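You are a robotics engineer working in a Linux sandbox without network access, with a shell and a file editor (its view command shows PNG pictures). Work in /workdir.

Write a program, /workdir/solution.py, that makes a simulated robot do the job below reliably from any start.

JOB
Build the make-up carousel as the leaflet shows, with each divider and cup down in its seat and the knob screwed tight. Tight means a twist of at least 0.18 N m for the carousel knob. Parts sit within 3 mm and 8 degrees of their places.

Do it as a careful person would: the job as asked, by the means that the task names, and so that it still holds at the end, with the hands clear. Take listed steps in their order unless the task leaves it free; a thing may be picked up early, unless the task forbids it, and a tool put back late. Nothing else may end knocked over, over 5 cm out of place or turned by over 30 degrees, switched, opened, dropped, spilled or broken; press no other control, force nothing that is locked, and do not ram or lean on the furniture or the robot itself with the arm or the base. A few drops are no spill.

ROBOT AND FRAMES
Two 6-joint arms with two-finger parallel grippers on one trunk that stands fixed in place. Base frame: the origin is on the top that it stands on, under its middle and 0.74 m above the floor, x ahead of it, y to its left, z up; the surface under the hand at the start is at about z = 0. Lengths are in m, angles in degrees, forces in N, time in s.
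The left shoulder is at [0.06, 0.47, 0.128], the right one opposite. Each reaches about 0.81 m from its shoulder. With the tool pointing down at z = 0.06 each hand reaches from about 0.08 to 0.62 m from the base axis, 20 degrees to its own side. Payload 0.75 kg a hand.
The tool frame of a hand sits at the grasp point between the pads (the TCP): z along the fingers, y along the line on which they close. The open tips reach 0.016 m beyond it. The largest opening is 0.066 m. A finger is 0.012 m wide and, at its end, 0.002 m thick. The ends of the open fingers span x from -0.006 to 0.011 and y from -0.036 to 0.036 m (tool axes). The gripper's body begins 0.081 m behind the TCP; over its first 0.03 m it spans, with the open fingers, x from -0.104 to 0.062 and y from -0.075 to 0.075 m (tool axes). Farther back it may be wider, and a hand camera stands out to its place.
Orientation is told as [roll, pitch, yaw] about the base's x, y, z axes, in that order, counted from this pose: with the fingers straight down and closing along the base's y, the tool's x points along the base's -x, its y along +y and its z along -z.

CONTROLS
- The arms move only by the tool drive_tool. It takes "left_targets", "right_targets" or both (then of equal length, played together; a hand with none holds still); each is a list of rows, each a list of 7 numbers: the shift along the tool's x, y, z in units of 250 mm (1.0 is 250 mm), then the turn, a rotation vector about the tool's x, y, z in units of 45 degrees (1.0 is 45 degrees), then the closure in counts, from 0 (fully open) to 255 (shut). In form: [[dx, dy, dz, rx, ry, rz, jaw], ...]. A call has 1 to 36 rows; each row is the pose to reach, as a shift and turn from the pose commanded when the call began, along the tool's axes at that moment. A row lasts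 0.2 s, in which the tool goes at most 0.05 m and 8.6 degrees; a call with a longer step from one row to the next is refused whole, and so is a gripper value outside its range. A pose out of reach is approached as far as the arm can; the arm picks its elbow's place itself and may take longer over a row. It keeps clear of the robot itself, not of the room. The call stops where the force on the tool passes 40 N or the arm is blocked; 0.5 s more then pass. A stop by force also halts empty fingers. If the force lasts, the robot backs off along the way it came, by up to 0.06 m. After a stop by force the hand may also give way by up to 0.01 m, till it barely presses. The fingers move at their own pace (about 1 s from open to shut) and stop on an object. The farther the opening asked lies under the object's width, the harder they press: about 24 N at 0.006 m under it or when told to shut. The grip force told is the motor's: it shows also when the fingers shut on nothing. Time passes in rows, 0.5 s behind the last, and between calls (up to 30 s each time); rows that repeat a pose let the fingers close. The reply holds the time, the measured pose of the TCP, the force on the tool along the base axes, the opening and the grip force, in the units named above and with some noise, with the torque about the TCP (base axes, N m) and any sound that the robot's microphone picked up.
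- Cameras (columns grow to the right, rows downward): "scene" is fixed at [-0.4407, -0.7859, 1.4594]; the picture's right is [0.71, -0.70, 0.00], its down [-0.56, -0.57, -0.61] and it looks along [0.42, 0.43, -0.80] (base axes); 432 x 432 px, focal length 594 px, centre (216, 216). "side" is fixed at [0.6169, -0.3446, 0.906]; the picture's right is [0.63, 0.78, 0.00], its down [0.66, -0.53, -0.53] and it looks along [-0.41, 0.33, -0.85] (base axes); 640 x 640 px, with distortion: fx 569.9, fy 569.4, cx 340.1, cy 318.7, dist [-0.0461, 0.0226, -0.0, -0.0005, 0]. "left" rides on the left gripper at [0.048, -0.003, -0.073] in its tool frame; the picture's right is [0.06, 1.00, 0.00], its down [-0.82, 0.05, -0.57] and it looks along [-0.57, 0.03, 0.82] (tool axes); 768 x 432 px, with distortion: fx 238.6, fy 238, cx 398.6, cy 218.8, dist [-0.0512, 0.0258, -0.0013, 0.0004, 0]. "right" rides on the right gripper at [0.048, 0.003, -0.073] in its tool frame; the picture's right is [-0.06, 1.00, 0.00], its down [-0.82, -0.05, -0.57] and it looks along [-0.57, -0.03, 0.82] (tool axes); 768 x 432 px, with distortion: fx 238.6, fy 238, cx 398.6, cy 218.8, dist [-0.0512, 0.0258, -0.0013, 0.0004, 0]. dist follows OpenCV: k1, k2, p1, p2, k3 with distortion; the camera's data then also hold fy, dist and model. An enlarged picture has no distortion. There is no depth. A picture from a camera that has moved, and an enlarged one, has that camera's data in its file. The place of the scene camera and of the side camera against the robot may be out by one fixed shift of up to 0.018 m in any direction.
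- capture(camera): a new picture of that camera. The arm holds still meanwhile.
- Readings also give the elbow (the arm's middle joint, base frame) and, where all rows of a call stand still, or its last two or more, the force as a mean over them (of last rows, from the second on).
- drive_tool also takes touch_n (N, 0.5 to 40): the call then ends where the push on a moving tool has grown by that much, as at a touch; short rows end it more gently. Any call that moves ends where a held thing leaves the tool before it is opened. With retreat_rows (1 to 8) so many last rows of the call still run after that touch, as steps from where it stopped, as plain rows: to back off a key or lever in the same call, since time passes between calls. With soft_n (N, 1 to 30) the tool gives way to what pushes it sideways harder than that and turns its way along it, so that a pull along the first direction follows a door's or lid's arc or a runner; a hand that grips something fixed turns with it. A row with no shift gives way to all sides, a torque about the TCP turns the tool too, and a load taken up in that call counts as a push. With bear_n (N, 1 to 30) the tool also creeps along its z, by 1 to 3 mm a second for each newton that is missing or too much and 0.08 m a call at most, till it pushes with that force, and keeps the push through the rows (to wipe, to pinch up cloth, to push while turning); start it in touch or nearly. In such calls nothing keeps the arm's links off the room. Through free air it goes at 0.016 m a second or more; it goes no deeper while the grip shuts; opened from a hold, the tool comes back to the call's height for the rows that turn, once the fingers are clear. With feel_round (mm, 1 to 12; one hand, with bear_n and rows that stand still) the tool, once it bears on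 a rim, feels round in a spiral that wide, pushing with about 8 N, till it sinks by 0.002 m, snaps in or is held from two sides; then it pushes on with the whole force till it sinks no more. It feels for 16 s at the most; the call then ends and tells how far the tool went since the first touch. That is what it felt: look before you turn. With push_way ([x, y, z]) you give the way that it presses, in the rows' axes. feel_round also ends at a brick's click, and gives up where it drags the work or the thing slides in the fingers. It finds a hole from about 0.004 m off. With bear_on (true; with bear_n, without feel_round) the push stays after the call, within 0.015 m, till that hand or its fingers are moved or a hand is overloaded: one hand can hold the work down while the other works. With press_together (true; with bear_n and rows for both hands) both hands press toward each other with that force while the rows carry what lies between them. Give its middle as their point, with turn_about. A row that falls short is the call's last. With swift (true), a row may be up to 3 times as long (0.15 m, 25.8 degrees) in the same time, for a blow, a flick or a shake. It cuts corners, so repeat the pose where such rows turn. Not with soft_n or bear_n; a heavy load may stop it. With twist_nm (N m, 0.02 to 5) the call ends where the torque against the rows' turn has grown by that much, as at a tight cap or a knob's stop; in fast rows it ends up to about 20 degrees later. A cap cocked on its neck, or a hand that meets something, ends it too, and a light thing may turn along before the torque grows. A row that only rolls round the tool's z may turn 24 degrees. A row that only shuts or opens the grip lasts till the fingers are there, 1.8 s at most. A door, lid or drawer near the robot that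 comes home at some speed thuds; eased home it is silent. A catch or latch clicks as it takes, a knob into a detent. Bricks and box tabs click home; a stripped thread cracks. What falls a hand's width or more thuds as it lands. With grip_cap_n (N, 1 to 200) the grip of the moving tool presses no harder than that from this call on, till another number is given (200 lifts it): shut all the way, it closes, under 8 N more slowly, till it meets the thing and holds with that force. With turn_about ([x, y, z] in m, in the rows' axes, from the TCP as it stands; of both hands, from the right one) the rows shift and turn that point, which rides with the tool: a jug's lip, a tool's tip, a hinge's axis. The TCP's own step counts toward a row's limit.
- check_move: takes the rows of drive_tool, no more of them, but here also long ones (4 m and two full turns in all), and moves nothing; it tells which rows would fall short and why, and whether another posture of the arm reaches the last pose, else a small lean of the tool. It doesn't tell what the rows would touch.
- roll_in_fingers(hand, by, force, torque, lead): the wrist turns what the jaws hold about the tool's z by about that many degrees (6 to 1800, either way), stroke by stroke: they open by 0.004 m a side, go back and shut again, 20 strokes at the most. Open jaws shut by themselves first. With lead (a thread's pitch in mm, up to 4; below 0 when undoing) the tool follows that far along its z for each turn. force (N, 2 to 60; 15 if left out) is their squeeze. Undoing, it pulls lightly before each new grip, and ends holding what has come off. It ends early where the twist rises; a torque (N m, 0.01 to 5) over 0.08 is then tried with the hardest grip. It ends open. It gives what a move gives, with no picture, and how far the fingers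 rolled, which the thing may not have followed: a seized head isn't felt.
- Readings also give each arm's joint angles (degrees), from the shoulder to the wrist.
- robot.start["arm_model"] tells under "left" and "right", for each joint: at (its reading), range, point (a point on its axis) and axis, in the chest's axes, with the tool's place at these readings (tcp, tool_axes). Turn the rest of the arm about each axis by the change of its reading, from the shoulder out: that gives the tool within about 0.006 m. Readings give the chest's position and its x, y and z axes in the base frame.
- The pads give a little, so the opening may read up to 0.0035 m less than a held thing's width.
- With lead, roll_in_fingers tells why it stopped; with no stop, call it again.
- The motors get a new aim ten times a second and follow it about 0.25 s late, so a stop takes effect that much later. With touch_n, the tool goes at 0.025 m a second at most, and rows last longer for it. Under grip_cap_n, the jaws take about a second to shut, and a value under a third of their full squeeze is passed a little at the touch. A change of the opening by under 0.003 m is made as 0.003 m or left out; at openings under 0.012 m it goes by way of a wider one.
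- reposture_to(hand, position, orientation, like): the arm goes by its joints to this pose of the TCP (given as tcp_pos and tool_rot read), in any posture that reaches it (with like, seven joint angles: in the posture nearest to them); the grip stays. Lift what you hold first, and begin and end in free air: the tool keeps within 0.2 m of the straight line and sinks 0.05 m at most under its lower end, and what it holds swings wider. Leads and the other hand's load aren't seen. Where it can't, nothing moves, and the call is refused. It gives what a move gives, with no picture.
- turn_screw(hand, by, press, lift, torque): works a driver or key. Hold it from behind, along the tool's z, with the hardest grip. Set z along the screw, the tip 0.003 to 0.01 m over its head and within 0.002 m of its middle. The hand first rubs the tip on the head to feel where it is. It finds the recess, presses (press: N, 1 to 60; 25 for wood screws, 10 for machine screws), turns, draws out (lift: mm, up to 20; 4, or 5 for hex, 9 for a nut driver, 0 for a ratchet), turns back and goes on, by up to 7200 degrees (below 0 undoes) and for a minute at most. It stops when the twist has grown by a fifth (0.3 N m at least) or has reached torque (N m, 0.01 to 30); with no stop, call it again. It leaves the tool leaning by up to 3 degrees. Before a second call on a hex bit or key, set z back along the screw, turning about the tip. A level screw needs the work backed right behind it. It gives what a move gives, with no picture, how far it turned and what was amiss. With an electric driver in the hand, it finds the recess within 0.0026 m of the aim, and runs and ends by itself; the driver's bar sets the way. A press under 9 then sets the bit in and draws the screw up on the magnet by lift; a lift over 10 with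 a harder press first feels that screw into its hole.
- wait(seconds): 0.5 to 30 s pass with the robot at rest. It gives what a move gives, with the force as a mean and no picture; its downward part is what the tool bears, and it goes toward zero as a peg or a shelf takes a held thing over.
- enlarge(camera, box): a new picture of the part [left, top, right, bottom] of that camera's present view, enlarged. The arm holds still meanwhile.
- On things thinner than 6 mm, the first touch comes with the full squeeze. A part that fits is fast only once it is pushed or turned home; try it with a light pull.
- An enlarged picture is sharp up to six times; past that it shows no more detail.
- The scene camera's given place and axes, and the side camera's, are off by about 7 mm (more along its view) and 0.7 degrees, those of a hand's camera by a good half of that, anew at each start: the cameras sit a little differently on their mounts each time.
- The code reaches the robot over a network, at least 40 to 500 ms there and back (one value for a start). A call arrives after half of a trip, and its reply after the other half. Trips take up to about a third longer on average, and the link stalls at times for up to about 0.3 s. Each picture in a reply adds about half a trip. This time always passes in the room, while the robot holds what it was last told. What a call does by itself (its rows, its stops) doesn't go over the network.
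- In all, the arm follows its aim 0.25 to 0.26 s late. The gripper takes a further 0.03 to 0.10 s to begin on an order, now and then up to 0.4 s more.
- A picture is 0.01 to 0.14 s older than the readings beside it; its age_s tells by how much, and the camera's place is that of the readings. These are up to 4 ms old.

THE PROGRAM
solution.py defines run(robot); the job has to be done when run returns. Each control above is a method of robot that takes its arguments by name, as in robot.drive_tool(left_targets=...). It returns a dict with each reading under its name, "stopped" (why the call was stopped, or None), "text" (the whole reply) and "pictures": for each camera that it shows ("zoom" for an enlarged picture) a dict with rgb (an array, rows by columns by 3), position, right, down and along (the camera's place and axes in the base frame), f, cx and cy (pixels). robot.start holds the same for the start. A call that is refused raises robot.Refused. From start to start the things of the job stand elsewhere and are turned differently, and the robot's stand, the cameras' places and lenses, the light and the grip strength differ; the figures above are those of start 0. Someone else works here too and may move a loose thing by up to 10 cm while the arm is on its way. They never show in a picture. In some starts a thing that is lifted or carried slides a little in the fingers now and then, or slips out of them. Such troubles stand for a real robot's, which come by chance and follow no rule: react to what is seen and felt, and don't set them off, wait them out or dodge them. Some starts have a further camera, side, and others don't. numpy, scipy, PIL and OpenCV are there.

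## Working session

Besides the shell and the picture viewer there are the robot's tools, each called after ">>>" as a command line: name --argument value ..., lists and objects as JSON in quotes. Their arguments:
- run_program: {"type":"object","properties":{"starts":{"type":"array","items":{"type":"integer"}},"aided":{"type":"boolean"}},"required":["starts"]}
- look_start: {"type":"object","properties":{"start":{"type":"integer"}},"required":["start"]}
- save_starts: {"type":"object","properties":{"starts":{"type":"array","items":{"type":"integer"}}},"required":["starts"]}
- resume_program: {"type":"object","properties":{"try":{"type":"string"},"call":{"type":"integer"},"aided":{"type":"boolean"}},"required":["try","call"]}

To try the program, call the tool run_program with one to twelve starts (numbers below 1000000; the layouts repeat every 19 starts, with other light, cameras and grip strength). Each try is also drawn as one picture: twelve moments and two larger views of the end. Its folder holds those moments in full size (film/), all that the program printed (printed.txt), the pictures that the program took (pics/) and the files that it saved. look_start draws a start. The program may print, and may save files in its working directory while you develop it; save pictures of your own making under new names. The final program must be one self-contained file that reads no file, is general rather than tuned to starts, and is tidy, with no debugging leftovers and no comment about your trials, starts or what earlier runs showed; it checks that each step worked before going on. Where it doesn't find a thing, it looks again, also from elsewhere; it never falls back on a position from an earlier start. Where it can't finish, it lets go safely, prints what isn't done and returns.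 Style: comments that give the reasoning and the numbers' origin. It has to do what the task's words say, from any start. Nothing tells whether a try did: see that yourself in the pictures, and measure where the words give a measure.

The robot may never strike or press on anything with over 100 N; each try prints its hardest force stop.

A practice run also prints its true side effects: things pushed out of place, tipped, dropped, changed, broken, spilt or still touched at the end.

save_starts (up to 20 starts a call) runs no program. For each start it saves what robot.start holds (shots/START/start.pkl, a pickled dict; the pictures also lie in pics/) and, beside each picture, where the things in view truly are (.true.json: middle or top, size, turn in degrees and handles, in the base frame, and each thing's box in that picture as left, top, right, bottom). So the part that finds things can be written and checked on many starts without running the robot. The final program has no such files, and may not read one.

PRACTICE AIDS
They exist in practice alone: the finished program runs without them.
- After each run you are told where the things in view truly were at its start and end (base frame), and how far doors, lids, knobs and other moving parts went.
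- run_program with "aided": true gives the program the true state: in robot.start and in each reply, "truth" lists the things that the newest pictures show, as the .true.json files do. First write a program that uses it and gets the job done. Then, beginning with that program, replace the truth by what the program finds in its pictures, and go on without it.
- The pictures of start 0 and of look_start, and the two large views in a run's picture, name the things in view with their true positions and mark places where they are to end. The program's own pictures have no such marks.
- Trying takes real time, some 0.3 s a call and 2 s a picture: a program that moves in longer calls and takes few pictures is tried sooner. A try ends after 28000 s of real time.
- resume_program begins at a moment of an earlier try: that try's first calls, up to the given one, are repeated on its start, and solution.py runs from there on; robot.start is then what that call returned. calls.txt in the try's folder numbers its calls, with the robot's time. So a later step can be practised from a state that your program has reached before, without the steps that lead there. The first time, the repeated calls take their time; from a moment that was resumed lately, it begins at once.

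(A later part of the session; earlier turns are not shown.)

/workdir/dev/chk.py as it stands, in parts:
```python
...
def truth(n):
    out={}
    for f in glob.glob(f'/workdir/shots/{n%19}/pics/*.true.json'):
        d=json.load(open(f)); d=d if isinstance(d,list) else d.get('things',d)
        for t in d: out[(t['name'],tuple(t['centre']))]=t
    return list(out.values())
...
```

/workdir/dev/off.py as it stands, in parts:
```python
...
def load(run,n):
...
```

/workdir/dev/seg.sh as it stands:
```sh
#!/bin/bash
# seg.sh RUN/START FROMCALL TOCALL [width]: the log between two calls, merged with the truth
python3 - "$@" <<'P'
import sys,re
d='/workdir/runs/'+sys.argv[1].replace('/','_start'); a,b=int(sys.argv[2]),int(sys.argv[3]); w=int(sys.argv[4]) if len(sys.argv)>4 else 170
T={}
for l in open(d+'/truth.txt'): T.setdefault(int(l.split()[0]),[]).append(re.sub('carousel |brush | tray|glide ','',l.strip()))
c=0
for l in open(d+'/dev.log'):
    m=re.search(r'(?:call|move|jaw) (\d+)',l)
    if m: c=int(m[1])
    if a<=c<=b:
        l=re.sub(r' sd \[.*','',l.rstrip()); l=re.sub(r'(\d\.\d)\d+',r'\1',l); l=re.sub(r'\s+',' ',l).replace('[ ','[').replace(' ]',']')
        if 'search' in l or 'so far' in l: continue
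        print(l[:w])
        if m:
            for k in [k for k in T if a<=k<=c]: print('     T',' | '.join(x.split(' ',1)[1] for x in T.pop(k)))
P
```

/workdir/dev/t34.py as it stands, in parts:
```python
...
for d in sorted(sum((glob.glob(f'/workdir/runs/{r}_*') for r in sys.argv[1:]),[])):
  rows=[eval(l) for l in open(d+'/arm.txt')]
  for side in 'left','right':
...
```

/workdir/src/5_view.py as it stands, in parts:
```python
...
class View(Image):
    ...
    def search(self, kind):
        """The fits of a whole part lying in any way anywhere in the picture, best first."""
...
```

View /workdir/runs/037_start54/film.png

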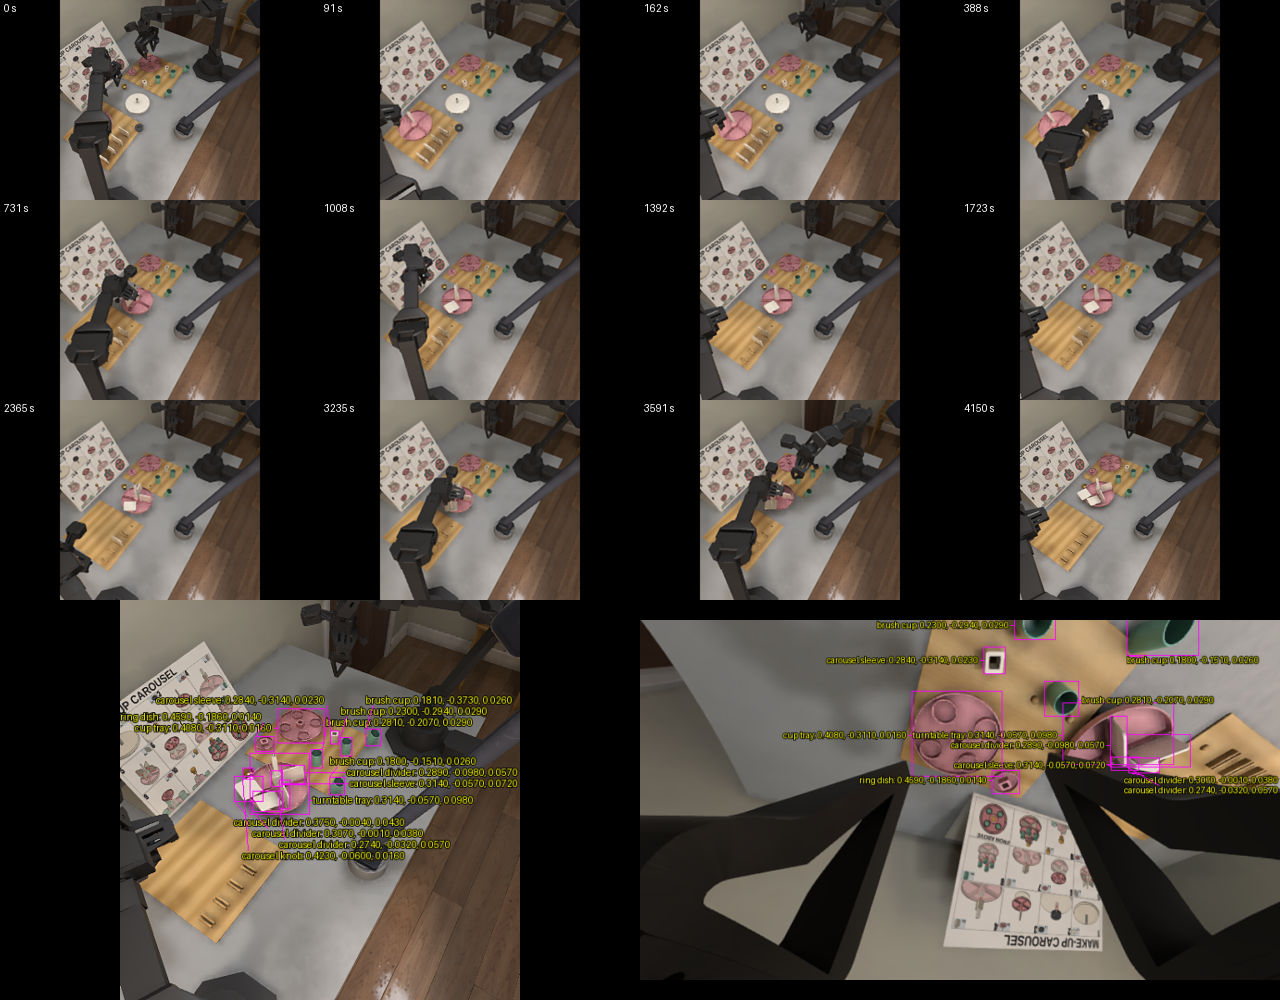

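```bash
cd /workdir && grep -nE "^==|TROUBLE" runs/037_start54/dev.log | cut -c1-100 | sed -n 10,30p; dev/seg.sh 037/54 395 475 175 | grep -v "^-- view" | cut -c1-175 | awk '/^ move/{sub(/ gap [0-9.]+/,""); sub(/^ move /,""); sub(/ n=[0-9]+/,"")} {print}'
```

```text
498:== mount divider call 291
499:== fetch divider left [237. 326.  35.] tilt 20 q [-54. -12. 138.  23.  44. -69.]
525:== insert divider in hand [ 2.39  0.23 -2.07  0.22  0.06 -0.02]
596:== spin turntable -90 call 354
625:== mount divider call 380
626:== fetch divider left [237. 276.  34.] tilt 20 q [-62.  -3. 130.  24.  45. -77.]
654:== insert divider in hand [ 1.54  0.14 -0.72  0.05  1.19  0.05]
808:!! TROUBLE the divider is not down in its seat
815:== mount divider call 510
816:== fetch divider left [317.  28.  56.] tilt 40 q [-46.  36.  81. -46.  55.  92.]
825:!! TROUBLE the divider has been moved
1140:== mount divider call 674
1443:== fetch divider left [236. 177.  34.] tilt 20 q [-71.  13. 113.  25.  49. -85.]
1473:== insert divider in hand [ 1.32  0.39 -3.04  0.17  1.33 -0.  ]
1705:!! TROUBLE the divider does not go in
1713:== mount divider call 1012
1714:== insert divider in hand [-0.66  0.32 -1.73 -0.3   0.34 -0.11]
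2093:== mount divider call 1221
2365:== fetch divider left [236. 228.  35.] tilt 20 q [-67.   6. 121.  25.  49. -82.]
2394:== insert divider in hand [ 2.45  0.36 -2.    0.17  0.26  0.01]
2662:!! TROUBLE the divider does not go in
395 left at [231.5 276.1 70.5] err [0.2 -0.1 0.4] F [-1.3, -1.2, 2.3]
396 left at [232.1 276.4 67.9] err [0.0 0.0 0.3] F [-0.5, -1.8, 4.1]
397 left at [232.9 276.6 64.2] err [-0.0 0.2 -0.8] F [-0.3, -1.5, 2.8]
 match divider 0.6 n=74 d [-0.2 0.2 -0.1 -0.0 0. -0.0]
 match divider 0.7 n=74 d [-2.3 0.0 -0.7 -0.2 -2.1 -0.6]
 match divider 0.7 n=74 d [0.0 -0.0 0.3 -0.0 -0.1 -0.0]
399 left at [233. 276.3 65.3] err [0.4 -0.0 0.3] F [2.1, -3.9, -2.2]
 jaw 400 left 0.0 -> 2.8 grip 33.2
     T divider [239, 276, 35] tilt 0 yaw -1.0
401 left at [231.4 277.5 109.2] err [-1.0 1.0 -0.8] F [0.8, -1.4, -4.7]
     T divider [237, 277, 79] tilt 0 yaw -1.0 | divider [238, 226, 35] tilt 0 yaw -1.0 | divider [237, 176, 35] tilt 0 yaw -1.0
 match divider 0.7 n=76 d [-2.3 0.1 0.6 -0.0 1.0 -0.0]
== insert divider in hand [1.5 0.1 -0.7 0.0 1.1 0.0]
404 left at [292.1 40.2 132.1] err [-0.3 -0.2 -0.8] F [-1.3, -0.3, 1.7] miss [1.7 0.3 46.1 0.0 -0.0 -0.1]
     T divider [270, 109, 125] tilt 6 yaw -62.0
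     T divider [293, 34, 102] tilt 1 yaw -90.0
 jaw 405 right 66.0 -> 65.8 grip 0.1
     T divider [293, 34, 100] tilt 1 yaw -90.0
407 right at [179.2 -28.3 299.2] err [-2.1 1.6 -1.6] F [-0.6, -9.6, -4.5]
     T divider [293, 34, 99] tilt 1 yaw -90.0
 match turntable 0.7 n=499 d [0.3 -0.0 -0.2 -0.0 0.0 0.0]
 match divider 0.7 n=77 d [-0.6 0.0 -0.1 0.1 0.7 -0.1]
 match turntable 0.8 n=715 d [-0.1 -0.1 0.2 -0.0 -0.0 -0.0]
 match divider 0.8 n=74 d [4.6 0.1 -1.1 0.0 -2.2 0.0]
 CHECK miss [-0.9 0.3 41.9 0.2 1.2 -0.1]
410 left at [293.8 42.1 127.2] err [1.3 0.9 -1.6] F [-1.4, 3.7, -0.3] miss [0.8 -1.7 40.2 -0.0 0.7 -0.1]
     T divider [295, 36, 97] tilt 0 yaw -90.0
411 left at [293.4 42.2 126.5] err [1.1 0.2 1.5] F [0.4, -0.5, 1.9] miss [0.9 -1.4 39.4 -0.1 0.6 -0.0]
412 left at [293.3 42.5 122.2] err [1.1 -0.0 1.1] F [1.4, -1.4, 2.5] miss [1.8 -0.9 35.1 0.1 0.1 -0.0]
 match turntable 0.7 n=498 d [0. 0.3 -0.0 -0.0 -0.0 0.0]
 match divider 0.7 n=72 d [-0.3 -0.0 -0.1 0.0 0.0 0.1]
 match turntable 0.8 n=716 d [0.1 -0.2 0.1 0.0 0. -0.0]
 match divider 0.8 n=75 d [0.2 -0.1 -0.4 0.0 0.1 -0.0]
 CHECK miss [1.9 -0.6 34.5 0.1 -0.0 -0.]
415 left at [292.8 42.8 121.] err [0.6 0.2 -0.5] F [1.7, -2.8, 1.7] miss [2.2 -0.5 33.4 0.0 0.0 -0.0]
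416 left at [293.1 43.3 117.4] err [0.8 0.7 -0.9] F [-1.8, 3.6, 0.2] miss [2.8 -0.9 29.8 -0.0 -0.1 0.2]
     T divider [294, 38, 87] tilt 0 yaw -90.0
417 left at [292.6 42.9 116.4] err [0.3 0.3 1.2] F [0.7, -0.7, 3.2] miss [2.4 -0.4 28.8 -0.0 -0.1 0.2]
     T divider [293, 37, 86] tilt 0 yaw -90.0
418 left at [293. 42. 113.1] err [0.8 -0.5 1.1] F [1.5, -0.8, 3.7] miss [1.5 -0.9 25.5 -0.1 -0.1 0.2]
     T divider [294, 36, 83] tilt 0 yaw -90.0
419 left at [292.7 42.9 108.1] err [0.5 0.2 -0.6] F [1.4, -0.7, 1.7] miss [2.2 -0.9 20.5 -0.3 0. -0.0]
     T divider [294, 37, 78] tilt 0 yaw -90.0
420 left at [291.8 42.3 106.8] err [-0.3 -0.3 1.2] F [1.1, -0.7, 3.6] miss [1.4 0.2 19.2 -0.1 0.2 0.0]
     T divider [293, 36, 77] tilt 0 yaw -90.0
 match turntable 0.7 n=445 d [-0.2 0.0 -0.0 -0.0 -0.0 -0.0]
 match divider 0.7 n=73 d [-0.3 0.0 -0.0 0.1 0.1 0.0]
 match turntable 0.8 n=703 d [0.3 -0.0 0.1 0.0 0.0 -0.0]
 match divider 0.7 n=74 d [0.4 -0.2 -0.2 -0.2 -0.2 0.0]
 CHECK miss [1.5 0.5 19.1 -0. 0.1 0.1]
423 left at [290.8 43.4 103.5] err [-1.5 0.6 -2.2] F [-5.0, 6.6, -1.5] miss [3. 1.7 15.7 0.2 -0.3 0.]
     T divider [292, 38, 74] tilt 1 yaw -90.0
424 left at [291. 42.9 104.4] err [-1.3 0.1 -1.3] F [-2.0, 4.4, -0.5] miss [2.5 1.6 16.6 0.2 -0.3 -0.1]
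     T divider [292, 37, 74] tilt 1 yaw -90.0
425 left at [292.3 41.1 104.4] err [-1.5 0.7 -1.3] F [-5.2, 7.2, -0.9] miss [0.3 0.1 16.6 0.0 -0.0 -0.0]
     T divider [293, 35, 74] tilt 0 yaw -90.0
426 left at [292.8 40.5 103.6] err [-1.4 1.0 -2.1] F [-4.5, 7.9, -1.9] miss [-0.1 -0.4 15.8 0.0 -0.1 -0.0]
     T divider [294, 35, 74] tilt 0 yaw -90.0
427 left at [292.9 40.5 103.7] err [-1.3 1.4 -2.0] F [-3.4, 7.4, -1.5] miss [-0.1 -0.5 15.9 0.0 -0.1 -0.0]
428 left at [293.3 40.3 103.6] err [-0.9 1.7 -2.1] F [-3.9, 9.3, -0.8] miss [-0.0 -1.0 15.8 -0.0 -0.3 0.]
     T divider [341, -13, 57] tilt 0 yaw 180.0 | divider [294, 35, 74] tilt 1 yaw -90.0
429 left at [293.3 40.2 103.6] err [-0.5 2.1 -2.1] F [-4.8, 10.0, 0.1] miss [-0.1 -1.0 15.8 -0.0 -0.3 0.]
     T divider [295, 35, 74] tilt 1 yaw -90.0 | sleeve [293, -13, 72] tilt 0 yaw 180.0
430 left at [293.4 40.1 103.6] err [-0.0 2.4 -2.1] F [-2.2, 6.9, -0.5] miss [-0.2 -1.1 15.8 -0.0 -0.3 0.1]
     T divider [295, 34, 74] tilt 1 yaw -90.0
431 left at [293.5 40.1 103.6] err [0.4 2.7 -2.1] F [-2.1, 7.1, 0.1] miss [-0.1 -1.2 15.8 -0.0 -0.4 0.1]
     T divider [295, 34, 73] tilt 1 yaw -90.0 | sleeve [294, -13, 72] tilt 0 yaw 180.0
432 left at [293.6 40.1 103.4] err [1.1 3.1 -2.3] F [-3.8, 9.6, -0.8] miss [-0.1 -1.3 15.6 -0.0 -0.4 0.2]
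433 left at [293.6 40. 103.4] err [1.7 3.4 -2.3] F [-4.7, 9.9, -1.2] miss [-0.1 -1.2 15.6 0.0 -0.5 0.2]
434 left at [293.6 39.9 103.5] err [2.3 3.7 -2.2] F [-4.3, 10.3, -1.2] miss [-0.2 -1.3 15.7 -0.0 -0.5 0.3]
     T divider [341, -14, 57] tilt 0 yaw 180.0
435 left at [293.5 39.8 103.5] err [2.8 3.9 -2.2] F [-4.3, 10.4, -1.8] miss [-0.3 -1.2 15.7 -0.0 -0.5 0.4]
436 left at [293.6 39.8 103.5] err [3.4 4.2 -2.2] F [-3.1, 9.8, -1.3] miss [-0.3 -1.3 15.7 -0.0 -0.5 0.4]
437 left at [293.5 39.7 103.5] err [4.0 4.3 -2.2] F [-2.0, 6.3, -0.4] miss [-0.3 -1.2 15.6 -0.0 -0.6 0.5]
438 left at [293.5 39.7 103.5] err [4.5 4.6 -2.2] F [1.0, 3.2, 0.8] miss [-0.3 -1.1 15.7 0.0 -0.6 0.5]
     T divider [295, 34, 73] tilt 1 yaw -89.0
439 left at [293.8 39.3 103.2] err [4.9 4.1 -0.8] F [0.7, 2.9, 4.8] miss [-0.8 -1.5 15.4 -0.0 -0.5 0.6]
     T foot [294, -13, 26] tilt 0 yaw -88.0 | turntable [294, -13, 98] tilt 0 yaw 89.0 | divider [341, -14, 57] tilt 0 yaw 179.0 | sleeve [294, -13, 72] tilt 0 yaw 179.0
440 left at [293.8 39.2 102.7] err [5.6 3.9 -1.3] F [3.8, -0.8, 2.0] miss [-0.9 -1.4 14.8 -0.0 -0.5 0.7]
441 left at [293. 39.5 102.1] err [5.6 4.0 -1.9] F [4.9, -3.3, 1.0] miss [-0.6 -0.6 14.2 -0.0 -0.5 0.7]
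     T divider [294, 34, 72] tilt 1 yaw -89.0
442 left at [292.7 39.5 101.8] err [5.3 3.9 -0.5] F [-1.8, 4.6, 0.1] miss [-0.7 -0.3 14. -0.0 -0.4 0.6]
443 left at [292.3 39.3 101.3] err [4.9 3.6 0.6] F [0.5, 4.6, 2.9] miss [-0.8 0.1 13.5 0.0 -0.5 0.4]
     T divider [293, 34, 71] tilt 1 yaw -89.0
444 left at [291.1 39.1 98.] err [3.8 3.4 -0.9] F [-2.6, 6.3, -0.5] miss [-0.7 1.6 10.1 0.3 -0.8 0.4]
     T divider [292, 34, 68] tilt 1 yaw -89.0
445 left at [291.1 39. 98.] err [3.8 3.2 0.8] F [-0.4, 5.0, 4.4] miss [-0.8 1.6 10.1 0.3 -0.8 0.4]
446 left at [291.1 39. 97.9] err [3.9 3.1 2.4] F [-0.4, 4.7, 7.7] miss [-0.8 1.6 10.0 0.3 -0.8 0.4]
 match turntable 0.7 n=388 d [-0.4 0.9 -0.1 -0.0 0. -0.5]
 match divider 0.7 n=72 d [-0.2 0.1 -0.0 0.3 0.1 0.1]
 match turntable 0.8 n=664 d [0.2 0.0 -0.0 0.1 0.0 -0.1]
 match divider 0.7 n=64 d [-0.2 0.0 -0.0 -0.1 0.2 -0.0]
 CHECK miss [0.3 2.3 10.0 0.3 -1.3 1.1]
449 left at [286.1 37.4 104.2] err [-0.9 1.4 -5.5] F [0.3, -0.4, -4.6] miss [-0.5 7.7 16.4 0.7 -2.1 0.6]
     T turntable [294, -13, 98] tilt 0 yaw 92.0 | divider [341, -9, 57] tilt 6 yaw -178.0 | divider [287, 32, 74] tilt 2 yaw -90.0 | sleeve [293, -13, 72] tilt 0 yaw -177.0
 match turntable 0.7 n=428 d [0.1 -0.2 0.0 -0.1 -0.0 3.0]
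 match divider 0.7 n=72 d [-0.0 -0.1 0. 0.0 0.0 0.1]
 match turntable 0.8 n=674 d [0.2 0.0 0.0 0.0 0.0 -0.]
 match divider 0.7 n=74 d [0.2 0.1 0.0 -0.0 0.0 -0.0]
 CHECK miss [-0.1 5.2 16.6 0.7 -2.1 -2.3]
452 left at [286.8 37.4 105.1] err [-4.3 1.7 -4.6] F [-5.3, 8.9, -1.3] miss [-0.7 4.5 17.4 0.7 -1.8 -2.5]
     T turntable [294, -14, 98] tilt 0 yaw 93.0 | divider [341, -9, 57] tilt 6 yaw -177.0 | divider [287, 32, 75] tilt 2 yaw -90.0 | sleeve [293, -14, 72] tilt 0 yaw -177.0
453 left at [289.8 38. 106.] err [-4.8 2.3 -3.7] F [-6.8, 9.9, -1.6] miss [-0.2 1.5 18.3 0.7 -1.8 -2.6]
     T turntable [294, -14, 98] tilt 0 yaw 88.0 | divider [342, -12, 57] tilt 6 yaw 178.0 | divider [290, 33, 76] tilt 2 yaw -91.0 | sleeve [294, -14, 72] tilt 0 yaw 179.0
454 left at [294.3 37.8 106.7] err [-1.9 2.7 -3.0] F [-5.8, 10.4, -0.5] miss [-0.7 -3.0 19.0 0.6 -1.7 -2.3]
     T ring [294, -14, 21] tilt 0 yaw -110.0 | turntable [294, -14, 98] tilt 0 yaw 80.0 | divider [341, -19, 57] tilt 6 yaw 170.0 | divider [295, 33, 77] tilt 2 yaw -90.0 | sl
455 left at [294.5 37.8 106.7] err [-0.0 3.1 -3.0] F [-1.2, 4.6, 0.3] miss [-0.8 -3.2 19.0 0.6 -1.7 -2.4]
456 left at [294.2 37.6 106.6] err [1.4 3.3 -3.1] F [2.4, -0.3, 1.2] miss [-0.7 -3.2 18.9 0.5 -1.9 -2.0]
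457 left at [294.1 37.5 106.6] err [3.0 3.7 -3.1] F [3.9, -3.3, 1.7] miss [-0.8 -3.1 18.9 0.5 -1.9 -1.9]
     T divider [341, -20, 57] tilt 6 yaw 170.0
458 left at [294.2 37.6 106.] err [4.8 4.1 -3.7] F [4.6, -5.2, 0.5] miss [-0.8 -3.3 18.3 0.4 -1.8 -1.9]
     T divider [295, 33, 76] tilt 2 yaw -90.0
459 left at [294. 37.5 106.] err [6.5 4.3 -3.7] F [5.9, -3.9, -1.0] miss [-0.9 -3.0 18.3 0.5 -1.8 -1.7]
460 left at [293.3 37.7 106.] err [7.4 4.7 -3.7] F [7.0, -5.4, -0.3] miss [-0.8 -2.3 18.3 0.5 -1.7 -1.6]
     T turntable [294, -14, 98] tilt 0 yaw 81.0 | divider [341, -18, 57] tilt 6 yaw 171.0 | divider [294, 33, 76] tilt 2 yaw -89.0 | sleeve [294, -14, 72] tilt 0 yaw 171.0
461 left at [292.1 37.5 105.5] err [7.4 4.8 -4.2] F [6.6, -5.9, -0.1] miss [-0.9 -1.0 17.8 0.6 -1.7 -1.5]
     T turntable [294, -14, 98] tilt 0 yaw 82.0 | divider [341, -18, 57] tilt 6 yaw 172.0 | divider [293, 33, 76] tilt 2 yaw -89.0 | sleeve [294, -14, 72] tilt 0 yaw 172.0
462 left at [291.6 37.6 105.6] err [6.9 4.8 -2.4] F [1.4, 3.3, -0.1] miss [-0.8 -0.5 17.9 0.6 -1.7 -1.6]
     T ring [294, -14, 21] tilt 0 yaw -109.0 | divider [292, 33, 75] tilt 2 yaw -89.0
463 left at [291.5 37.5 105.4] err [6.9 4.7 -0.9] F [-1.6, 5.7, 1.0] miss [-0.9 -0.4 17.7 0.6 -1.7 -1.6]
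464 left at [291.4 37.4 104.7] err [6.8 4.5 0.0] F [-0.9, 4.5, 3.1] miss [-0.9 -0.3 17.0 0.5 -1.8 -1.6]
     T divider [292, 32, 75] tilt 2 yaw -89.0
465 left at [288.6 37.2 100.3] err [4.1 4.3 -2.6] F [-3.4, 8.2, -0.1] miss [-0.3 2.9 12.6 1.0 -2.4 -1.8]
     T divider [289, 32, 70] tilt 3 yaw -89.0
466 left at [288.5 36.8 100.3] err [1.8 3.7 -2.8] F [-5.1, 9.4, -1.0] miss [-0.5 3.2 12.6 1.2 -2.6 -2.0]
     T turntable [294, -14, 98] tilt 0 yaw 83.0 | divider [341, -17, 57] tilt 6 yaw 173.0 | divider [289, 32, 70] tilt 3 yaw -90.0 | sleeve [294, -14, 72] tilt 0 yaw 173.0
467 left at [288.6 36.6 100.4] err [-0.4 3.2 -3.0] F [-5.9, 12.0, -1.0] miss [-0.5 3.1 12.7 1.2 -2.8 -2.3]
468 left at [288.9 36.6 100.5] err [-2.4 2.9 -3.1] F [-3.3, 7.7, 1.0] miss [-0.6 3.0 12.7 1.3 -2.7 -2.7]
469 left at [289.4 36.5 100.3] err [-4.1 2.5 -3.5] F [-5.3, 9.8, 0.3] miss [-0.7 2.5 12.5 1.3 -2.7 -2.8]
     T foot [294, -14, 26] tilt 0 yaw -88.0 | divider [342, -17, 57] tilt 6 yaw 173.0 | divider [289, 32, 70] tilt 4 yaw -91.0
470 left at [290.5 36.6 100.5] err [-4.9 2.1 -3.6] F [-6.8, 10.6, -1.5] miss [-0.8 1.4 12.7 1.3 -2.6 -2.9]
     T divider [342, -20, 57] tilt 6 yaw 170.0 | divider [291, 32, 70] tilt 4 yaw -91.0
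471 left at [294.2 37.1 101.6] err [-2.3 2.2 -2.7] F [-4.9, 8.8, -1.6] miss [-0.7 -2.4 13.8 1.1 -2.4 -2.5]
     T turntable [294, -15, 98] tilt 1 yaw 66.0 | divider [338, -31, 57] tilt 6 yaw 156.0 | divider [294, 32, 72] tilt 3 yaw -90.0 | sleeve [294, -14, 72] tilt 1 yaw 156.0
472 left at [294.8 37. 101.9] err [-0.1 2. -2.4] F [1.8, -1.8, 1.3] miss [-0.8 -3.1 14.1 1.0 -2.4 -2.5]
     T turntable [294, -14, 98] tilt 0 yaw 65.0 | divider [338, -32, 57] tilt 6 yaw 155.0 | divider [295, 32, 72] tilt 3 yaw -90.0 | sleeve [294, -14, 72] tilt 0 yaw 155.0
473 left at [294.6 37. 101.8] err [1.7 1.8 -2.5] F [5.6, -4.9, 0.0] miss [-0.8 -2.9 14.0 1.0 -2.4 -2.2]
     T divider [295, 32, 71] tilt 3 yaw -90.0
474 left at [292.8 36.8 101.2] err [1.8 1.4 -3.1] F [5.4, -8.4, -0.4] miss [-0.7 -1.1 13.4 1.1 -2.6 -2.3]
     T divider [293, 32, 71] tilt 3 yaw -90.0
475 left at [292.9 37. 99.5] err [1.9 1.6 -3.0] F [-0.3, 3.0, -1.4] miss [-0.6 -1.4 11.8 0.9 -2.5 -2.1]
     T divider [293, 32, 69] tilt 3 yaw -90.0
```

```bash
cd /workdir && cat > dev/j.py <<'E'
# j.py RUN/START FROM TO : last command minus reading per joint, change of the reading, force
import sys,numpy as np
np.set_printoptions(precision=2,suppress=True,linewidth=200,floatmode='fixed',sign=' ')
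for l in open('/workdir/runs/'+sys.argv[1].replace('/','_start')+'/arm.txt'):
    c,side,t,held,q0,qa,q,F,M=eval(l)
    if int(sys.argv[2])<=c<=int(sys.argv[3]): print(c,side[0],'cmd-q',np.array(qa[-1])-q,'dq',np.array(q)-q0,F)
E
python3 dev/j.py 037/54 417 464
```

```text
417 l cmd-q [-0.15  0.44  0.43 -0.16 -0.46  0.04] dq [-0.09  0.07  0.09  0.00 -0.18 -0.05] [0.7, -0.7, 3.2]
418 l cmd-q [-0.10  0.33  0.72 -0.38 -0.57  0.35] dq [-0.06  0.34  0.15  0.04 -0.55  0.01] [1.5, -0.8, 3.7]
419 l cmd-q [-0.07  0.43  0.30 -0.55 -0.05  0.15] dq [-0.02  0.06  0.94 -0.07 -1.17  0.58] [1.4, -0.7, 1.7]
420 l cmd-q [-0.04  0.58  0.34 -0.38 -0.11  0.23] dq [-0.01  0.08  0.19 -0.42 -0.28  0.10] [1.1, -0.7, 3.6]
423 l cmd-q [ 0.04  0.35 -0.21 -0.24 -0.07  0.34] dq [-0.03  0.30  0.12  0.01  0.17  0.13] [-5.0, 6.6, -1.5]
424 l cmd-q [ 0.09  0.24 -0.05 -0.23 -0.33  0.34] dq [ 0.00  0.05 -0.26  0.00  0.22  0.06] [-2.0, 4.4, -0.5]
425 l cmd-q [ 0.07  0.54 -0.63 -0.08  0.25  0.04] dq [ 0.01  0.20 -0.24 -0.04 -0.32  0.02] [-5.2, 7.2, -0.9]
426 l cmd-q [ 0.01  0.48 -0.68 -0.14  0.28  0.05] dq [-0.01  0.23 -0.22  0.08  0.06 -0.05] [-4.5, 7.9, -1.9]
427 l cmd-q [-0.14  0.55 -0.77 -0.12  0.28  0.00] dq [ 0.01  0.00 -0.03  0.00  0.02  0.01] [-3.4, 7.4, -1.5]
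428 l cmd-q [-0.14  0.49 -0.65 -0.39  0.14  0.19] dq [-0.05  0.12 -0.22  0.29  0.18 -0.24] [-3.9, 9.3, -0.8]
429 l cmd-q [-0.21  0.51 -0.68 -0.37  0.13  0.11] dq [-0.01  0.02 -0.02  0.00  0.01 -0.01] [-4.8, 10.0, 0.1]
430 l cmd-q [-0.28  0.52 -0.69 -0.38  0.13  0.15] dq [-0.01  0.01 -0.02  0.04 -0.02 -0.13] [-2.2, 6.9, -0.5]
431 l cmd-q [-0.34  0.47 -0.60 -0.44 -0.06  0.14] dq [-0.01  0.05 -0.10  0.09  0.13 -0.07] [-2.1, 7.1, 0.1]
432 l cmd-q [-0.42  0.47 -0.64 -0.45 -0.07  0.15] dq [-0.00  0.01  0.02  0.03 -0.05 -0.11] [-3.8, 9.6, -0.8]
433 l cmd-q [-0.52  0.38 -0.48 -0.44 -0.36  0.16] dq [-0.00  0.08 -0.15  0.02  0.19 -0.12] [-4.7, 9.9, -1.2]
434 l cmd-q [-0.56  0.42 -0.51 -0.52 -0.37  0.17] dq [-0.05 -0.02  0.02  0.11 -0.06 -0.11] [-4.3, 10.3, -1.2]
435 l cmd-q [-0.62  0.38 -0.45 -0.54 -0.41  0.22] dq [-0.03 -0.01  0.01  0.04 -0.03 -0.15] [-4.3, 10.4, -1.8]
436 l cmd-q [-0.71  0.30 -0.34 -0.51 -0.44  0.12] dq [ 0.01  0.01 -0.02 -0.00  0.01  0.01] [-3.1, 9.8, -1.3]
437 l cmd-q [-0.75  0.16 -0.11 -0.62 -0.56  0.25] dq [-0.05  0.04 -0.08  0.13  0.09 -0.23] [-2.0, 6.3, -0.4]
438 l cmd-q [-0.85  0.08  0.02 -0.52 -0.64  0.19] dq [ 0.03  0.02 -0.03 -0.07  0.06 -0.03] [1.0, 3.2, 0.8]
439 l cmd-q [-0.74  0.47 -0.09 -0.64 -0.28  0.30] dq [-0.01  0.03  0.03  0.02 -0.21 -0.01] [0.7, 2.9, 4.8]
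440 l cmd-q [-0.89 -0.03  0.24 -0.58 -0.39  0.25] dq [-0.03  0.03  0.06  0.03 -0.11 -0.13] [3.8, -0.8, 2.0]
441 l cmd-q [-0.90 -0.49  0.16 -0.53 -0.28  0.22] dq [-0.07 -0.08  0.25 -0.00 -0.18 -0.04] [4.9, -3.3, 1.0]
442 l cmd-q [-0.80  0.55 -0.24 -0.51  0.03  0.13] dq [ 0.00 -0.04  0.15 -0.13 -0.16  0.19] [-1.8, 4.6, 0.1]
443 l cmd-q [-0.77  0.65 -0.15 -0.46 -0.10  0.03] dq [-0.03  0.11 -0.09 -0.05  0.14  0.10] [0.5, 4.6, 2.9]
444 l cmd-q [-0.66  0.50 -0.21 -0.39 -0.08  0.12] dq [-0.11  0.35  0.06 -0.06 -0.02 -0.09] [-2.6, 6.3, -0.5]
445 l cmd-q [-0.65  0.69 -0.19 -0.39 -0.09  0.13] dq [-0.01  0.02 -0.02  0.00  0.01 -0.01] [-0.4, 5.0, 4.4]
446 l cmd-q [-0.65  0.88 -0.20 -0.39 -0.07  0.12] dq [ 0.00  0.01  0.01 -0.00 -0.02  0.01] [-0.4, 4.7, 7.7]
449 l cmd-q [ 0.02 -1.01 -0.49 -0.43  0.03  0.25] dq [-0.65 -0.10 -1.33  0.51  2.24 -0.84] [0.3, -0.4, -4.6]
452 l cmd-q [ 0.33  0.46 -1.07 -0.38  0.25  0.32] dq [ 0.15 -0.04 -0.05 -0.29 -0.07  0.53] [-5.3, 8.9, -1.3]
453 l cmd-q [ 0.33  0.66 -1.20 -0.35  0.17  0.22] dq [ 0.39  0.15 -0.41 -0.11  0.35  0.48] [-6.8, 9.9, -1.6]
454 l cmd-q [ 0.02  0.59 -0.97 -0.39  0.15  0.27] dq [ 0.43  0.31 -0.60  0.02  0.17  0.06] [-5.8, 10.4, -0.5]
455 l cmd-q [-0.42  0.06 -0.27 -0.10 -0.29 -0.30] dq [ 0.03  0.03 -0.05 -0.04  0.04  0.14] [-1.2, 4.6, 0.3]
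456 l cmd-q [-0.44 -0.48 -0.08 -0.54 -0.35  0.23] dq [-0.20 -0.00 -0.02  0.49 -0.04 -0.76] [2.4, -0.3, 1.2]
457 l cmd-q [-0.63 -0.75  0.07 -0.52 -0.43  0.14] dq [-0.03 -0.00  0.01  0.04 -0.03 -0.14] [3.9, -3.3, 1.7]
458 l cmd-q [-0.84 -0.81  0.02 -0.47 -0.22 -0.11] dq [ 0.00 -0.05  0.22  0.00 -0.30  0.03] [4.6, -5.2, 0.5]
459 l cmd-q [-1.05 -0.95  0.24 -0.38 -0.36 -0.15] dq [-0.01  0.01 -0.01 -0.03  0.02 -0.19] [5.9, -3.9, -1.0]
460 l cmd-q [-1.20 -0.92  0.17 -0.29 -0.25 -0.25] dq [-0.05 -0.15  0.26 -0.04 -0.21 -0.10] [7.0, -5.4, -0.3]
461 l cmd-q [-1.22 -0.94  0.10 -0.24 -0.19 -0.12] dq [-0.13 -0.04  0.17 -0.01 -0.13 -0.29] [6.6, -5.9, -0.1]
462 l cmd-q [-1.08  0.11 -0.22 -0.32 -0.04 -0.09] dq [-0.04 -0.06  0.07 -0.02  0.00  0.07] [1.4, 3.3, -0.1]
463 l cmd-q [-1.06  0.50 -0.23 -0.32 -0.00 -0.08] dq [-0.02  0.02  0.01  0.00 -0.03 -0.01] [-1.6, 5.7, 1.0]
464 l cmd-q [-1.02  0.60 -0.20 -0.40 -0.01 -0.01] dq [-0.04  0.09 -0.03  0.07  0.01 -0.07] [-0.9, 4.5, 3.1]
```

```bash
cd /workdir && cat > dev/s.sh <<'E'
#!/bin/bash
# s.sh RUN/START FROM TO [width] : a compact segment of the log
/workdir/dev/seg.sh $1 $2 $3 400 | grep -v "^-- view" | sed -E 's/^ move //; s/ n=[0-9]+ at / /; s/ gap [0-9.]+//; s/-0\.0?([] ])/0\1/g; s/([[ ])0\.0?([] ])/\10\2/g; s/ left / L /; s/ right / R /; s/, /,/g; s/^ +T /  T /; s/ tilt / t/g; s/ yaw / y/g; s/\.0( |$)/\1/g' | cut -c1-${4:-130}
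E
chmod +x dev/s.sh; dev/s.sh 037/54 476 520 | grep -vE "^4(7[6-9]|8[0-4]) "
```

```text
  T divider [290,32,69] t3 y-90 | sleeve [294,-14,72] t0 y159
  T divider [290,32,68] t3 y-90
  T divider [290,32,66] t4 y-90
  T divider [290,32,65] t4 y-90
 match turntable 0.5 n=382 d [-0.1 1.1 -0.1 0.1 0.2 3.8]
 match turntable 0.5 n=390 d [-0.1 1.1 -0.1 0.2 0.3 1.7]
 match turntable 0.5 n=382 d [0 0 0 0 0 2.5]
 match turntable 0.8 n=416 d [0.8 0.4 0 0.1 -0.2 -2.3]
 SURPRISE turntable
 match divider 0.7 n=72 d [-0.1 0 0 0 0.1 0]
 match turntable 0.8 n=641 d [0.5 -0.2 0 -0.1 0 0.0]
 match divider 0.8 n=74 d [-0.3 0 -0.2 0 0.1 0]
 CHECK miss [-5.6 24.7 7.3 2.2 -3 25.4]
  T divider [291,33,63] t4 y-93
485 L [293.6 37. 92.7] err [-1.3 0.6 -1.7] F [-6.0,8.8,-1.0] miss [-4.1 20.9 5 1.9 -2.6 19.2]
  T divider [294,33,62] t3 y-96
486 L [295.8 36.9 92.2] err [-1.9 0.7 -1.7] F [-5.9,10.7,-0.6] miss [-3.5 18.8 4.6 1.7 -2.3 16.3]
  T divider [295,32,62] t3 y-99
487 L [302.1 37. 93.6] err [1.5 1.1 0] F [-4.4,8.9,-0.8] miss [-1.4 12.7 6. 1.2 -1.6 14.3]
  T turntable [294,-14,98] t0 y46 | divider [330,-45,57] t6 y136 | divider [302,32,63] t2 y-101 | sleeve [294,-14,72] t0 y140
488 L [305.5 36.8 92.8] err [2 1.2 -0.3] F [-6.2,10.3,-0.3] miss [-0.5 9.1 5.2 0.7 -1.3 11.6]
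  T turntable [294,-14,98] t0 y44 | divider [329,-47,57] t6 y134 | divider [305,31,63] t2 y-104 | sleeve [294,-14,72] t0 y138
489 L [308.3 36. 92.7] err [2.1 0.6 0] F [-6.0,9.5,-1.3] miss [0 6.4 5.1 0.7 -1.2 8.6]
  T divider [328,-47,57] t6 y134 | divider [308,31,63] t2 y-107
490 L [310.2 35.8 92.5] err [1.2 0.6 0.2] F [-4.6,8.4,-2.3] miss [-0.2 4.5 5 0.5 -0.5 5.5]
  T divider [309,30,63] t1 y-110
491 L [312.2 35.3 92.] err [0.4 0.4 0] F [-6.2,9.8,-1.1] miss [-0.1 2.3 4.4 0.2 -0.2 3.2]
  T turntable [294,-14,98] t0 y43 | divider [328,-47,57] t6 y133 | divider [311,30,62] t1 y-112 | sleeve [294,-14,72] t0 y137
492 L [314.5 34.4 91.6] err [0 -0.2 0.1] F [-5.2,8.6,-1.2] miss [-0.2 -0.3 4.1 -0.2 0 -0.2]
  T turntable [294,-14,98] t0 y41 | divider [327,-49,57] t6 y131 | divider [314,29,62] t0 y-116 | sleeve [294,-14,72] t0 y135
493 L [314.6 34.1 90.8] err [0 -0.5 0.6] F [-1.3,4.7,1.5] miss [-0.5 -0.4 3.3 -0.1 0 -0.2]
  T divider [314,29,61] t0 y-116 | sleeve [294,-14,72] t0 y134
494 L [314.9 34. 90.7] err [0.3 -0.6 1.9] F [0.0,3.4,3.1] miss [-0.4 -0.7 3.2 -0.1 0 -0.2]
  T turntable [294,-14,98] t0 y40 | divider [326,-49,57] t6 y130
495 L [316.3 33.5 88.7] err [1.7 -1.1 1.2] F [1.2,0.7,2.2] miss [-0.4 -2.5 1.2 -0.4 0.1 0.2]
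  T turntable [294,-14,98] t0 y34 | divider [322,-53,57] t6 y124 | divider [315,28,59] t0 y-115 | sleeve [294,-14,72] t0 y128
496 L [316.2 33.8 86.9] err [1.6 -0.8 0.7] F [0.4,0.6,3.9] miss [-0.2 -2 -0.5 -0.1 0.1 0.3]
  T divider [315,28,57] t0 y-115
497 L [316.2 33.8 86.8] err [1.6 -0.8 2.0] F [0.8,1.7,5.9] miss [-0.3 -2 -0.6 -0.1 0.2 0.3]
498 L [316.6 34. 86.4] err [2 -0.6 2.9] F [4.2,-0.3,12.3] miss [-0.2 -2.3 -0.9 -0.1 0.5 0.4]
  T turntable [294,-14,98] t1 y33 | divider [322,-53,57] t7 y123 | divider [315,28,56] t1 y-115 | sleeve [294,-14,72] t1 y127
 match turntable 0.4 n=376 d [-0.5 0.5 0.3 0.5 -0.2 1.7]
 match turntable 0.5 n=349 d [-0.5 0.6 0.4 0.7 -0.2 -1.0]
 match turntable 0.5 n=343 d [0 0.1 0.5 0.4 0.6 0]
 match turntable 0.8 n=384 d [0 0 0 0 0 -0.1]
 SURPRISE turntable
 match divider 0.7 n=57 d [-0.2 0 0 0 0 -0.3]
  T divider [316,28,56] t1 y-115
 match turntable 0.8 n=666 d [0.5 0 -0.2 0 0 -0.2]
 match divider 0.7 n=24 d [0 0 0 0 0 0.0]
 CHECK miss [-5.9 23.4 -0.7 -0.1 -0.2 31.8]
 jaw 501 L 16 -> 15.8 grip 0.1
  T ring [294,-14,21] t0 y-111 | turntable [294,-14,98] t0 y33 | divider [322,-53,57] t6 y123 | divider [316,28,57] t0 y-115 | sle
502 L [314.3 46.8 118.4] err [-6.9 -1.8 -7.2] F [0.6,-0.6,-4.4]
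  T divider [291,40,42] t89 y-112 | sleeve [294,-14,72] t0 y127
 match turntable 0.7 n=544 d [0 -0.2 0.1 -0.5 -0.2 -0.2]
 match turntable 0.7 n=544 d [0 0 0 0 0 -2.9]
 match divider 0.5 n=55 d [-0.2 2 0 -0.5 -0.1 1.4]
 match divider 0.6 n=70 d [-0.9 2.7 1.4 -0.3 0 2.5]
 match divider 0.6 n=68 d [-0.1 -0.3 0.9 0 0.8 -0.5]
 match turntable 0.7 n=672 d [0.2 0 -0.1 -0.2 0 0]
 match divider 0.2 n=43 d [0.3 0 -0.1 0 -0.2 -0.1]
 match divider 0.4 n=70 d [-1.1 -12.8 -9.2 8 6.8 3.1]
 match divider 0.4 n=70 d [-0.4 -0.3 -0.8 -0.5 0.6 0.5]
 CHECK miss [-4.7 21.8 -0.7 0.4 0 33.2]
!! TROUBLE the divider is not down in its seat
 jaw 505 L 16 -> 15.8 grip 0
506 L [323.4 61.1 163.5] err [-4.6 -1.5 -4.3] F [0.2,-0.7,-4.8]
507 L [297.7 338.8 263.6] err [-2.3 0.3 3.6] F [5.0,-2.2,1.7]
509 R [256.9 -88.7 332.6] err [0.1 0.9 -1.] F [3.4,7.3,3.4]
 match turntable 0.8 n=761 d [-0.4 0 0 0 0 0]
== mount divider call 510
== fetch divider L [317. 28. 56.] t40 q [-46. 36. 81. -46. 55. 92.]
511 R [297.8 -339.7 262.2] err [-2.2 -1.3 2.1] F [4.6,2.6,4.9]
 jaw 512 L 16 -> 15.8 grip 0.2
514 L [330.4 60.1 116.] err [-1.4 -0.8 -1.7] F [-5.1,4.7,-1.6]
 match divider 0.2 n=76 d [-0.1 0.2 0 -0.4 0 0]
 match divider 0.3 n=80 d [-0.4 0.3 12.6 -4.4 0.2 1.2]
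 match divider 0.3 n=68 d [1.7 -0.1 6.9 0.6 3.4 0]
 LOSE divider [317. 28. 56.]
!! TROUBLE the divider has been moved
 jaw 516 L 16 -> 15.8 grip 0.1
517 L [342. 85.9 148.3] err [-1.8 -1.3 -4.1] F [0.1,-1.5,-4.5]
519 L [299. 338.5 263.3] err [-0.9 0.1 3.2] F [4.3,-2.1,2.3]
520 R [256.9 -89.4 332.] err [0.1 0.8 -1.6] F [-3.6,-6.4,-6.8]
```

```bash
cd /workdir && for d in runs/037_start*; do echo -n "$d "; grep "divider" $d/truth.txt | tail -40 | python3 -c "
import sys,re,numpy as np
L=[l for l in sys.stdin]
out=[]
for l in L[::-1]:
    p=np.array(eval(re.search(r'\[.*\]',l)[0])); t=re.search(r'tilt (\S+)',l)[1]
    if all(np.linalg.norm(p-q)>15 for q,_ in out): out.append((p,t))
print([t for _,t in out[:4]])"; done; dev/s.sh 037/46 330 440 | grep -E "CHECK|TROUBLE|SURPR|jaw|==|match turntable 0.[0-5]"
```

```text
runs/037_start46 ['1', '0', '0', '0']
runs/037_start48 ['0', '0', '0', '0']
runs/037_start49 ['0', '0', '6', '6']
runs/037_start50 ['1', '1', '1', '0']
runs/037_start51 ['0', '3', '0', '0']
runs/037_start52 ['0', '0', '0', '0']
runs/037_start53 ['0', '0', '1', '1']
runs/037_start54 ['6', '84', '90', '6']
 CHECK miss [0.6 3.2 10.2 0.4 -1.3 3.8]
 CHECK miss [0 6.5 18.4 1.1 -1.7 3.8]
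 SURPRISE turntable
 CHECK miss [-0.9 12.3 11.7 2.1 -2.3 19.0]
 CHECK miss [1.3 14.1 19.5 3 -3.1 18.6]
 SURPRISE turntable
 CHECK miss [-0.5 -0.7 12.4 2.8 -6.1 19.1]
 SURPRISE turntable
 CHECK miss [2.4 -1 17.6 4.8 -4.9 13.8]
 SURPRISE turntable
 CHECK miss [3.2 -8 4.2 5.3 -7.2 0.7]
 match turntable 0.5 n=382 d [0.7 0 0 0 -0.4 0.4]
 match turntable 0.5 n=375 d [0.9 0 0.3 0.2 -0.7 0.4]
 match turntable 0.5 n=373 d [0 0 0.1 0.1 0 0.3]
 SURPRISE turntable
 CHECK miss [-5 -21.9 -0.1 -0.3 0 -26.9]
 jaw 440 L 16 -> 15.9 grip 0
```

```bash
cd /workdir && cat > dev/lean.py <<'E'
# when seated dividers begin or cease to lean
import sys,re,glob,numpy as np
for d in sorted(glob.glob('/workdir/runs/%s_start*'%sys.argv[1])):
    ev=[(int(re.search(r'call (\d+)',l)[1]),' '.join(l.split()[1:3])) for l in open(d+'/dev.log') if l.startswith('==') and 'call' in l]
    cur=[]; out=[]
    for l in open(d+'/truth.txt'):
        if 'divider' not in l: continue
        p=np.array(eval(re.search(r'\[.*\]',l)[0])); t=float(re.search(r'tilt (\S+)',l)[1]); c=int(l.split()[0])
        if not 55<=p[2]<=58: continue
        near=[k for k,(q,_) in enumerate(cur) if np.linalg.norm(p-q)<12]
        old=cur[near[0]][1] if near else None
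        if near: cur[near[0]]=(p,t)
        else: cur.append((p,t))
        if old is not None and (t>=4)!=(old>=4):
            e=[x for x in ev if x[0]<=c][-1]; out.append(f'{c}:{old:.0f}>{t:.0f} ({e[1]}+{c-e[0]})')
        elif old is None and t>=4 and not out: out.append(f'{c}:new {t:.0f}')
    print(d[-11:],'; '.join(out))
E
python3 dev/lean.py 037; python3 dev/lean.py 032
```

```text
037_start46 
037_start48 
037_start49 512:1>6 (mount divider+94); 548:6>0 (spin turntable+20); 647:6>0 (spin turntable+20); 1331:1>5 (fasten call+55)
037_start50 
037_start51 1398:3>4 (fasten call+71); 1401:6>0 (fasten call+74); 1436:0>7 (fasten call+109); 1462:1>5 (fasten call+135); 1463:5>3 (fasten call+136); 1463:7>0 (fasten call+136)
037_start52 
037_start53 
037_start54 449:0>6 (mount divider+69); 935:0>105 (mount divider+261); 1472:2>8 (mount divider+251); 2397:1>6 (mount divider+94)
032_start40 883:3>4 (mount cup+54); 988:3>4 (mount cup+47); 989:4>3 (mount cup+48); 1000:6>0 (mount cup+59)
032_start41 491:0>7 (spin -90+19); 492:1>7 (spin -90+20); 552:7>0 (mount divider+56); 583:6>0 (spin -90+21); 583:0>6 (spin -90+21)
032_start43 498:0>4 (mount divider+65); 576:1>5 (mount divider+71); 632:4>0 (mount divider+53); 660:0>6 (spin -90+20); 686:6>0 (spin -90+22); 739:0>4 (mount divider+51); 743:4>3 (mount divider+55); 744:3>5 (mount divider+56); 770:6>0 (mount divider+82); 1448:1>6 (mount dish+67)
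032_start44 790:1>4 (spin 90+23); 815:5>0 (spin 90+23); 815:0>6 (spin 90+23); 1081:3>4 (mount cup+61); 1082:4>0 (mount cup+62); 1279:2>5 (mount cup+77); 1491:1>7 (fasten call+87)
032_start45 571:0>4 (mount divider+62); 700:0>6 (spin 90+21); 700:6>0 (spin 90+21)
032_start47 1188:1>6 (mount cup+55); 1243:2>6 (mount cup+52)
```

```bash
cd /workdir && ls; f=$(ls shots/*/pics/*side.true.json | head -1); echo $f; python3 -c "
import json,sys
d=json.load(open('$f'))
print(type(d), list(d)[:5] if isinstance(d,dict) else len(d))
L=d['things'] if isinstance(d,dict) and 'things' in d else d
for t in L:
    if 'divider' in t['name'] or 'foot' in t['name'] or 'turntable' in t['name']: print(t)
print({k:v for k,v in d.items() if k!='things'} if isinstance(d,dict) else '')
" | cut -c1-420
```

```text
build.sh
dev
ov.py
pics
runs
shots
solution.py
src
start0
shots/0/pics/000_side.true.json
<class 'dict'> ['time_s', 'things']
{'name': 'carousel foot', 'centre': [0.33, 0.024, 0.026], 'size': [0.136, 0.136, 0.051], 'yaw': -95.0, 'tilt': 0, 'foot_top_z': [0.0, 0.051], 'box': [370, 335, 435, 404]}
{'name': 'turntable tray', 'centre': [0.391, 0.27, 0.079], 'size': [0.17, 0.17, 0.146], 'yaw': -87.0, 'tilt': 0, 'foot_top_z': [0.006, 0.152], 'box': [471, 270, 563, 356]}
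{'name': 'carousel divider', 'centre': [0.231, 0.373, 0.035], 'size': [0.063, 0.004, 0.058], 'yaw': 3.0, 'tilt': 0, 'foot_top_z': [0.006, 0.064], 'box': [487, 225, 508, 249]}
{'name': 'carousel divider', 'centre': [0.233, 0.324, 0.035], 'size': [0.063, 0.004, 0.058], 'yaw': 3.0, 'tilt': 0, 'foot_top_z': [0.006, 0.064], 'box': [469, 234, 492, 262]}
{'name': 'carousel divider', 'centre': [0.235, 0.274, 0.035], 'size': [0.063, 0.004, 0.058], 'yaw': 3.0, 'tilt': 0, 'foot_top_z': [0.006, 0.064], 'box': [452, 247, 476, 275]}
{'name': 'carousel divider', 'centre': [0.238, 0.224, 0.035], 'size': [0.063, 0.004, 0.058], 'yaw': 3.0, 'tilt': 0, 'foot_top_z': [0.006, 0.064], 'box': [429, 253, 458, 289]}
{'time_s': 0.0}
```

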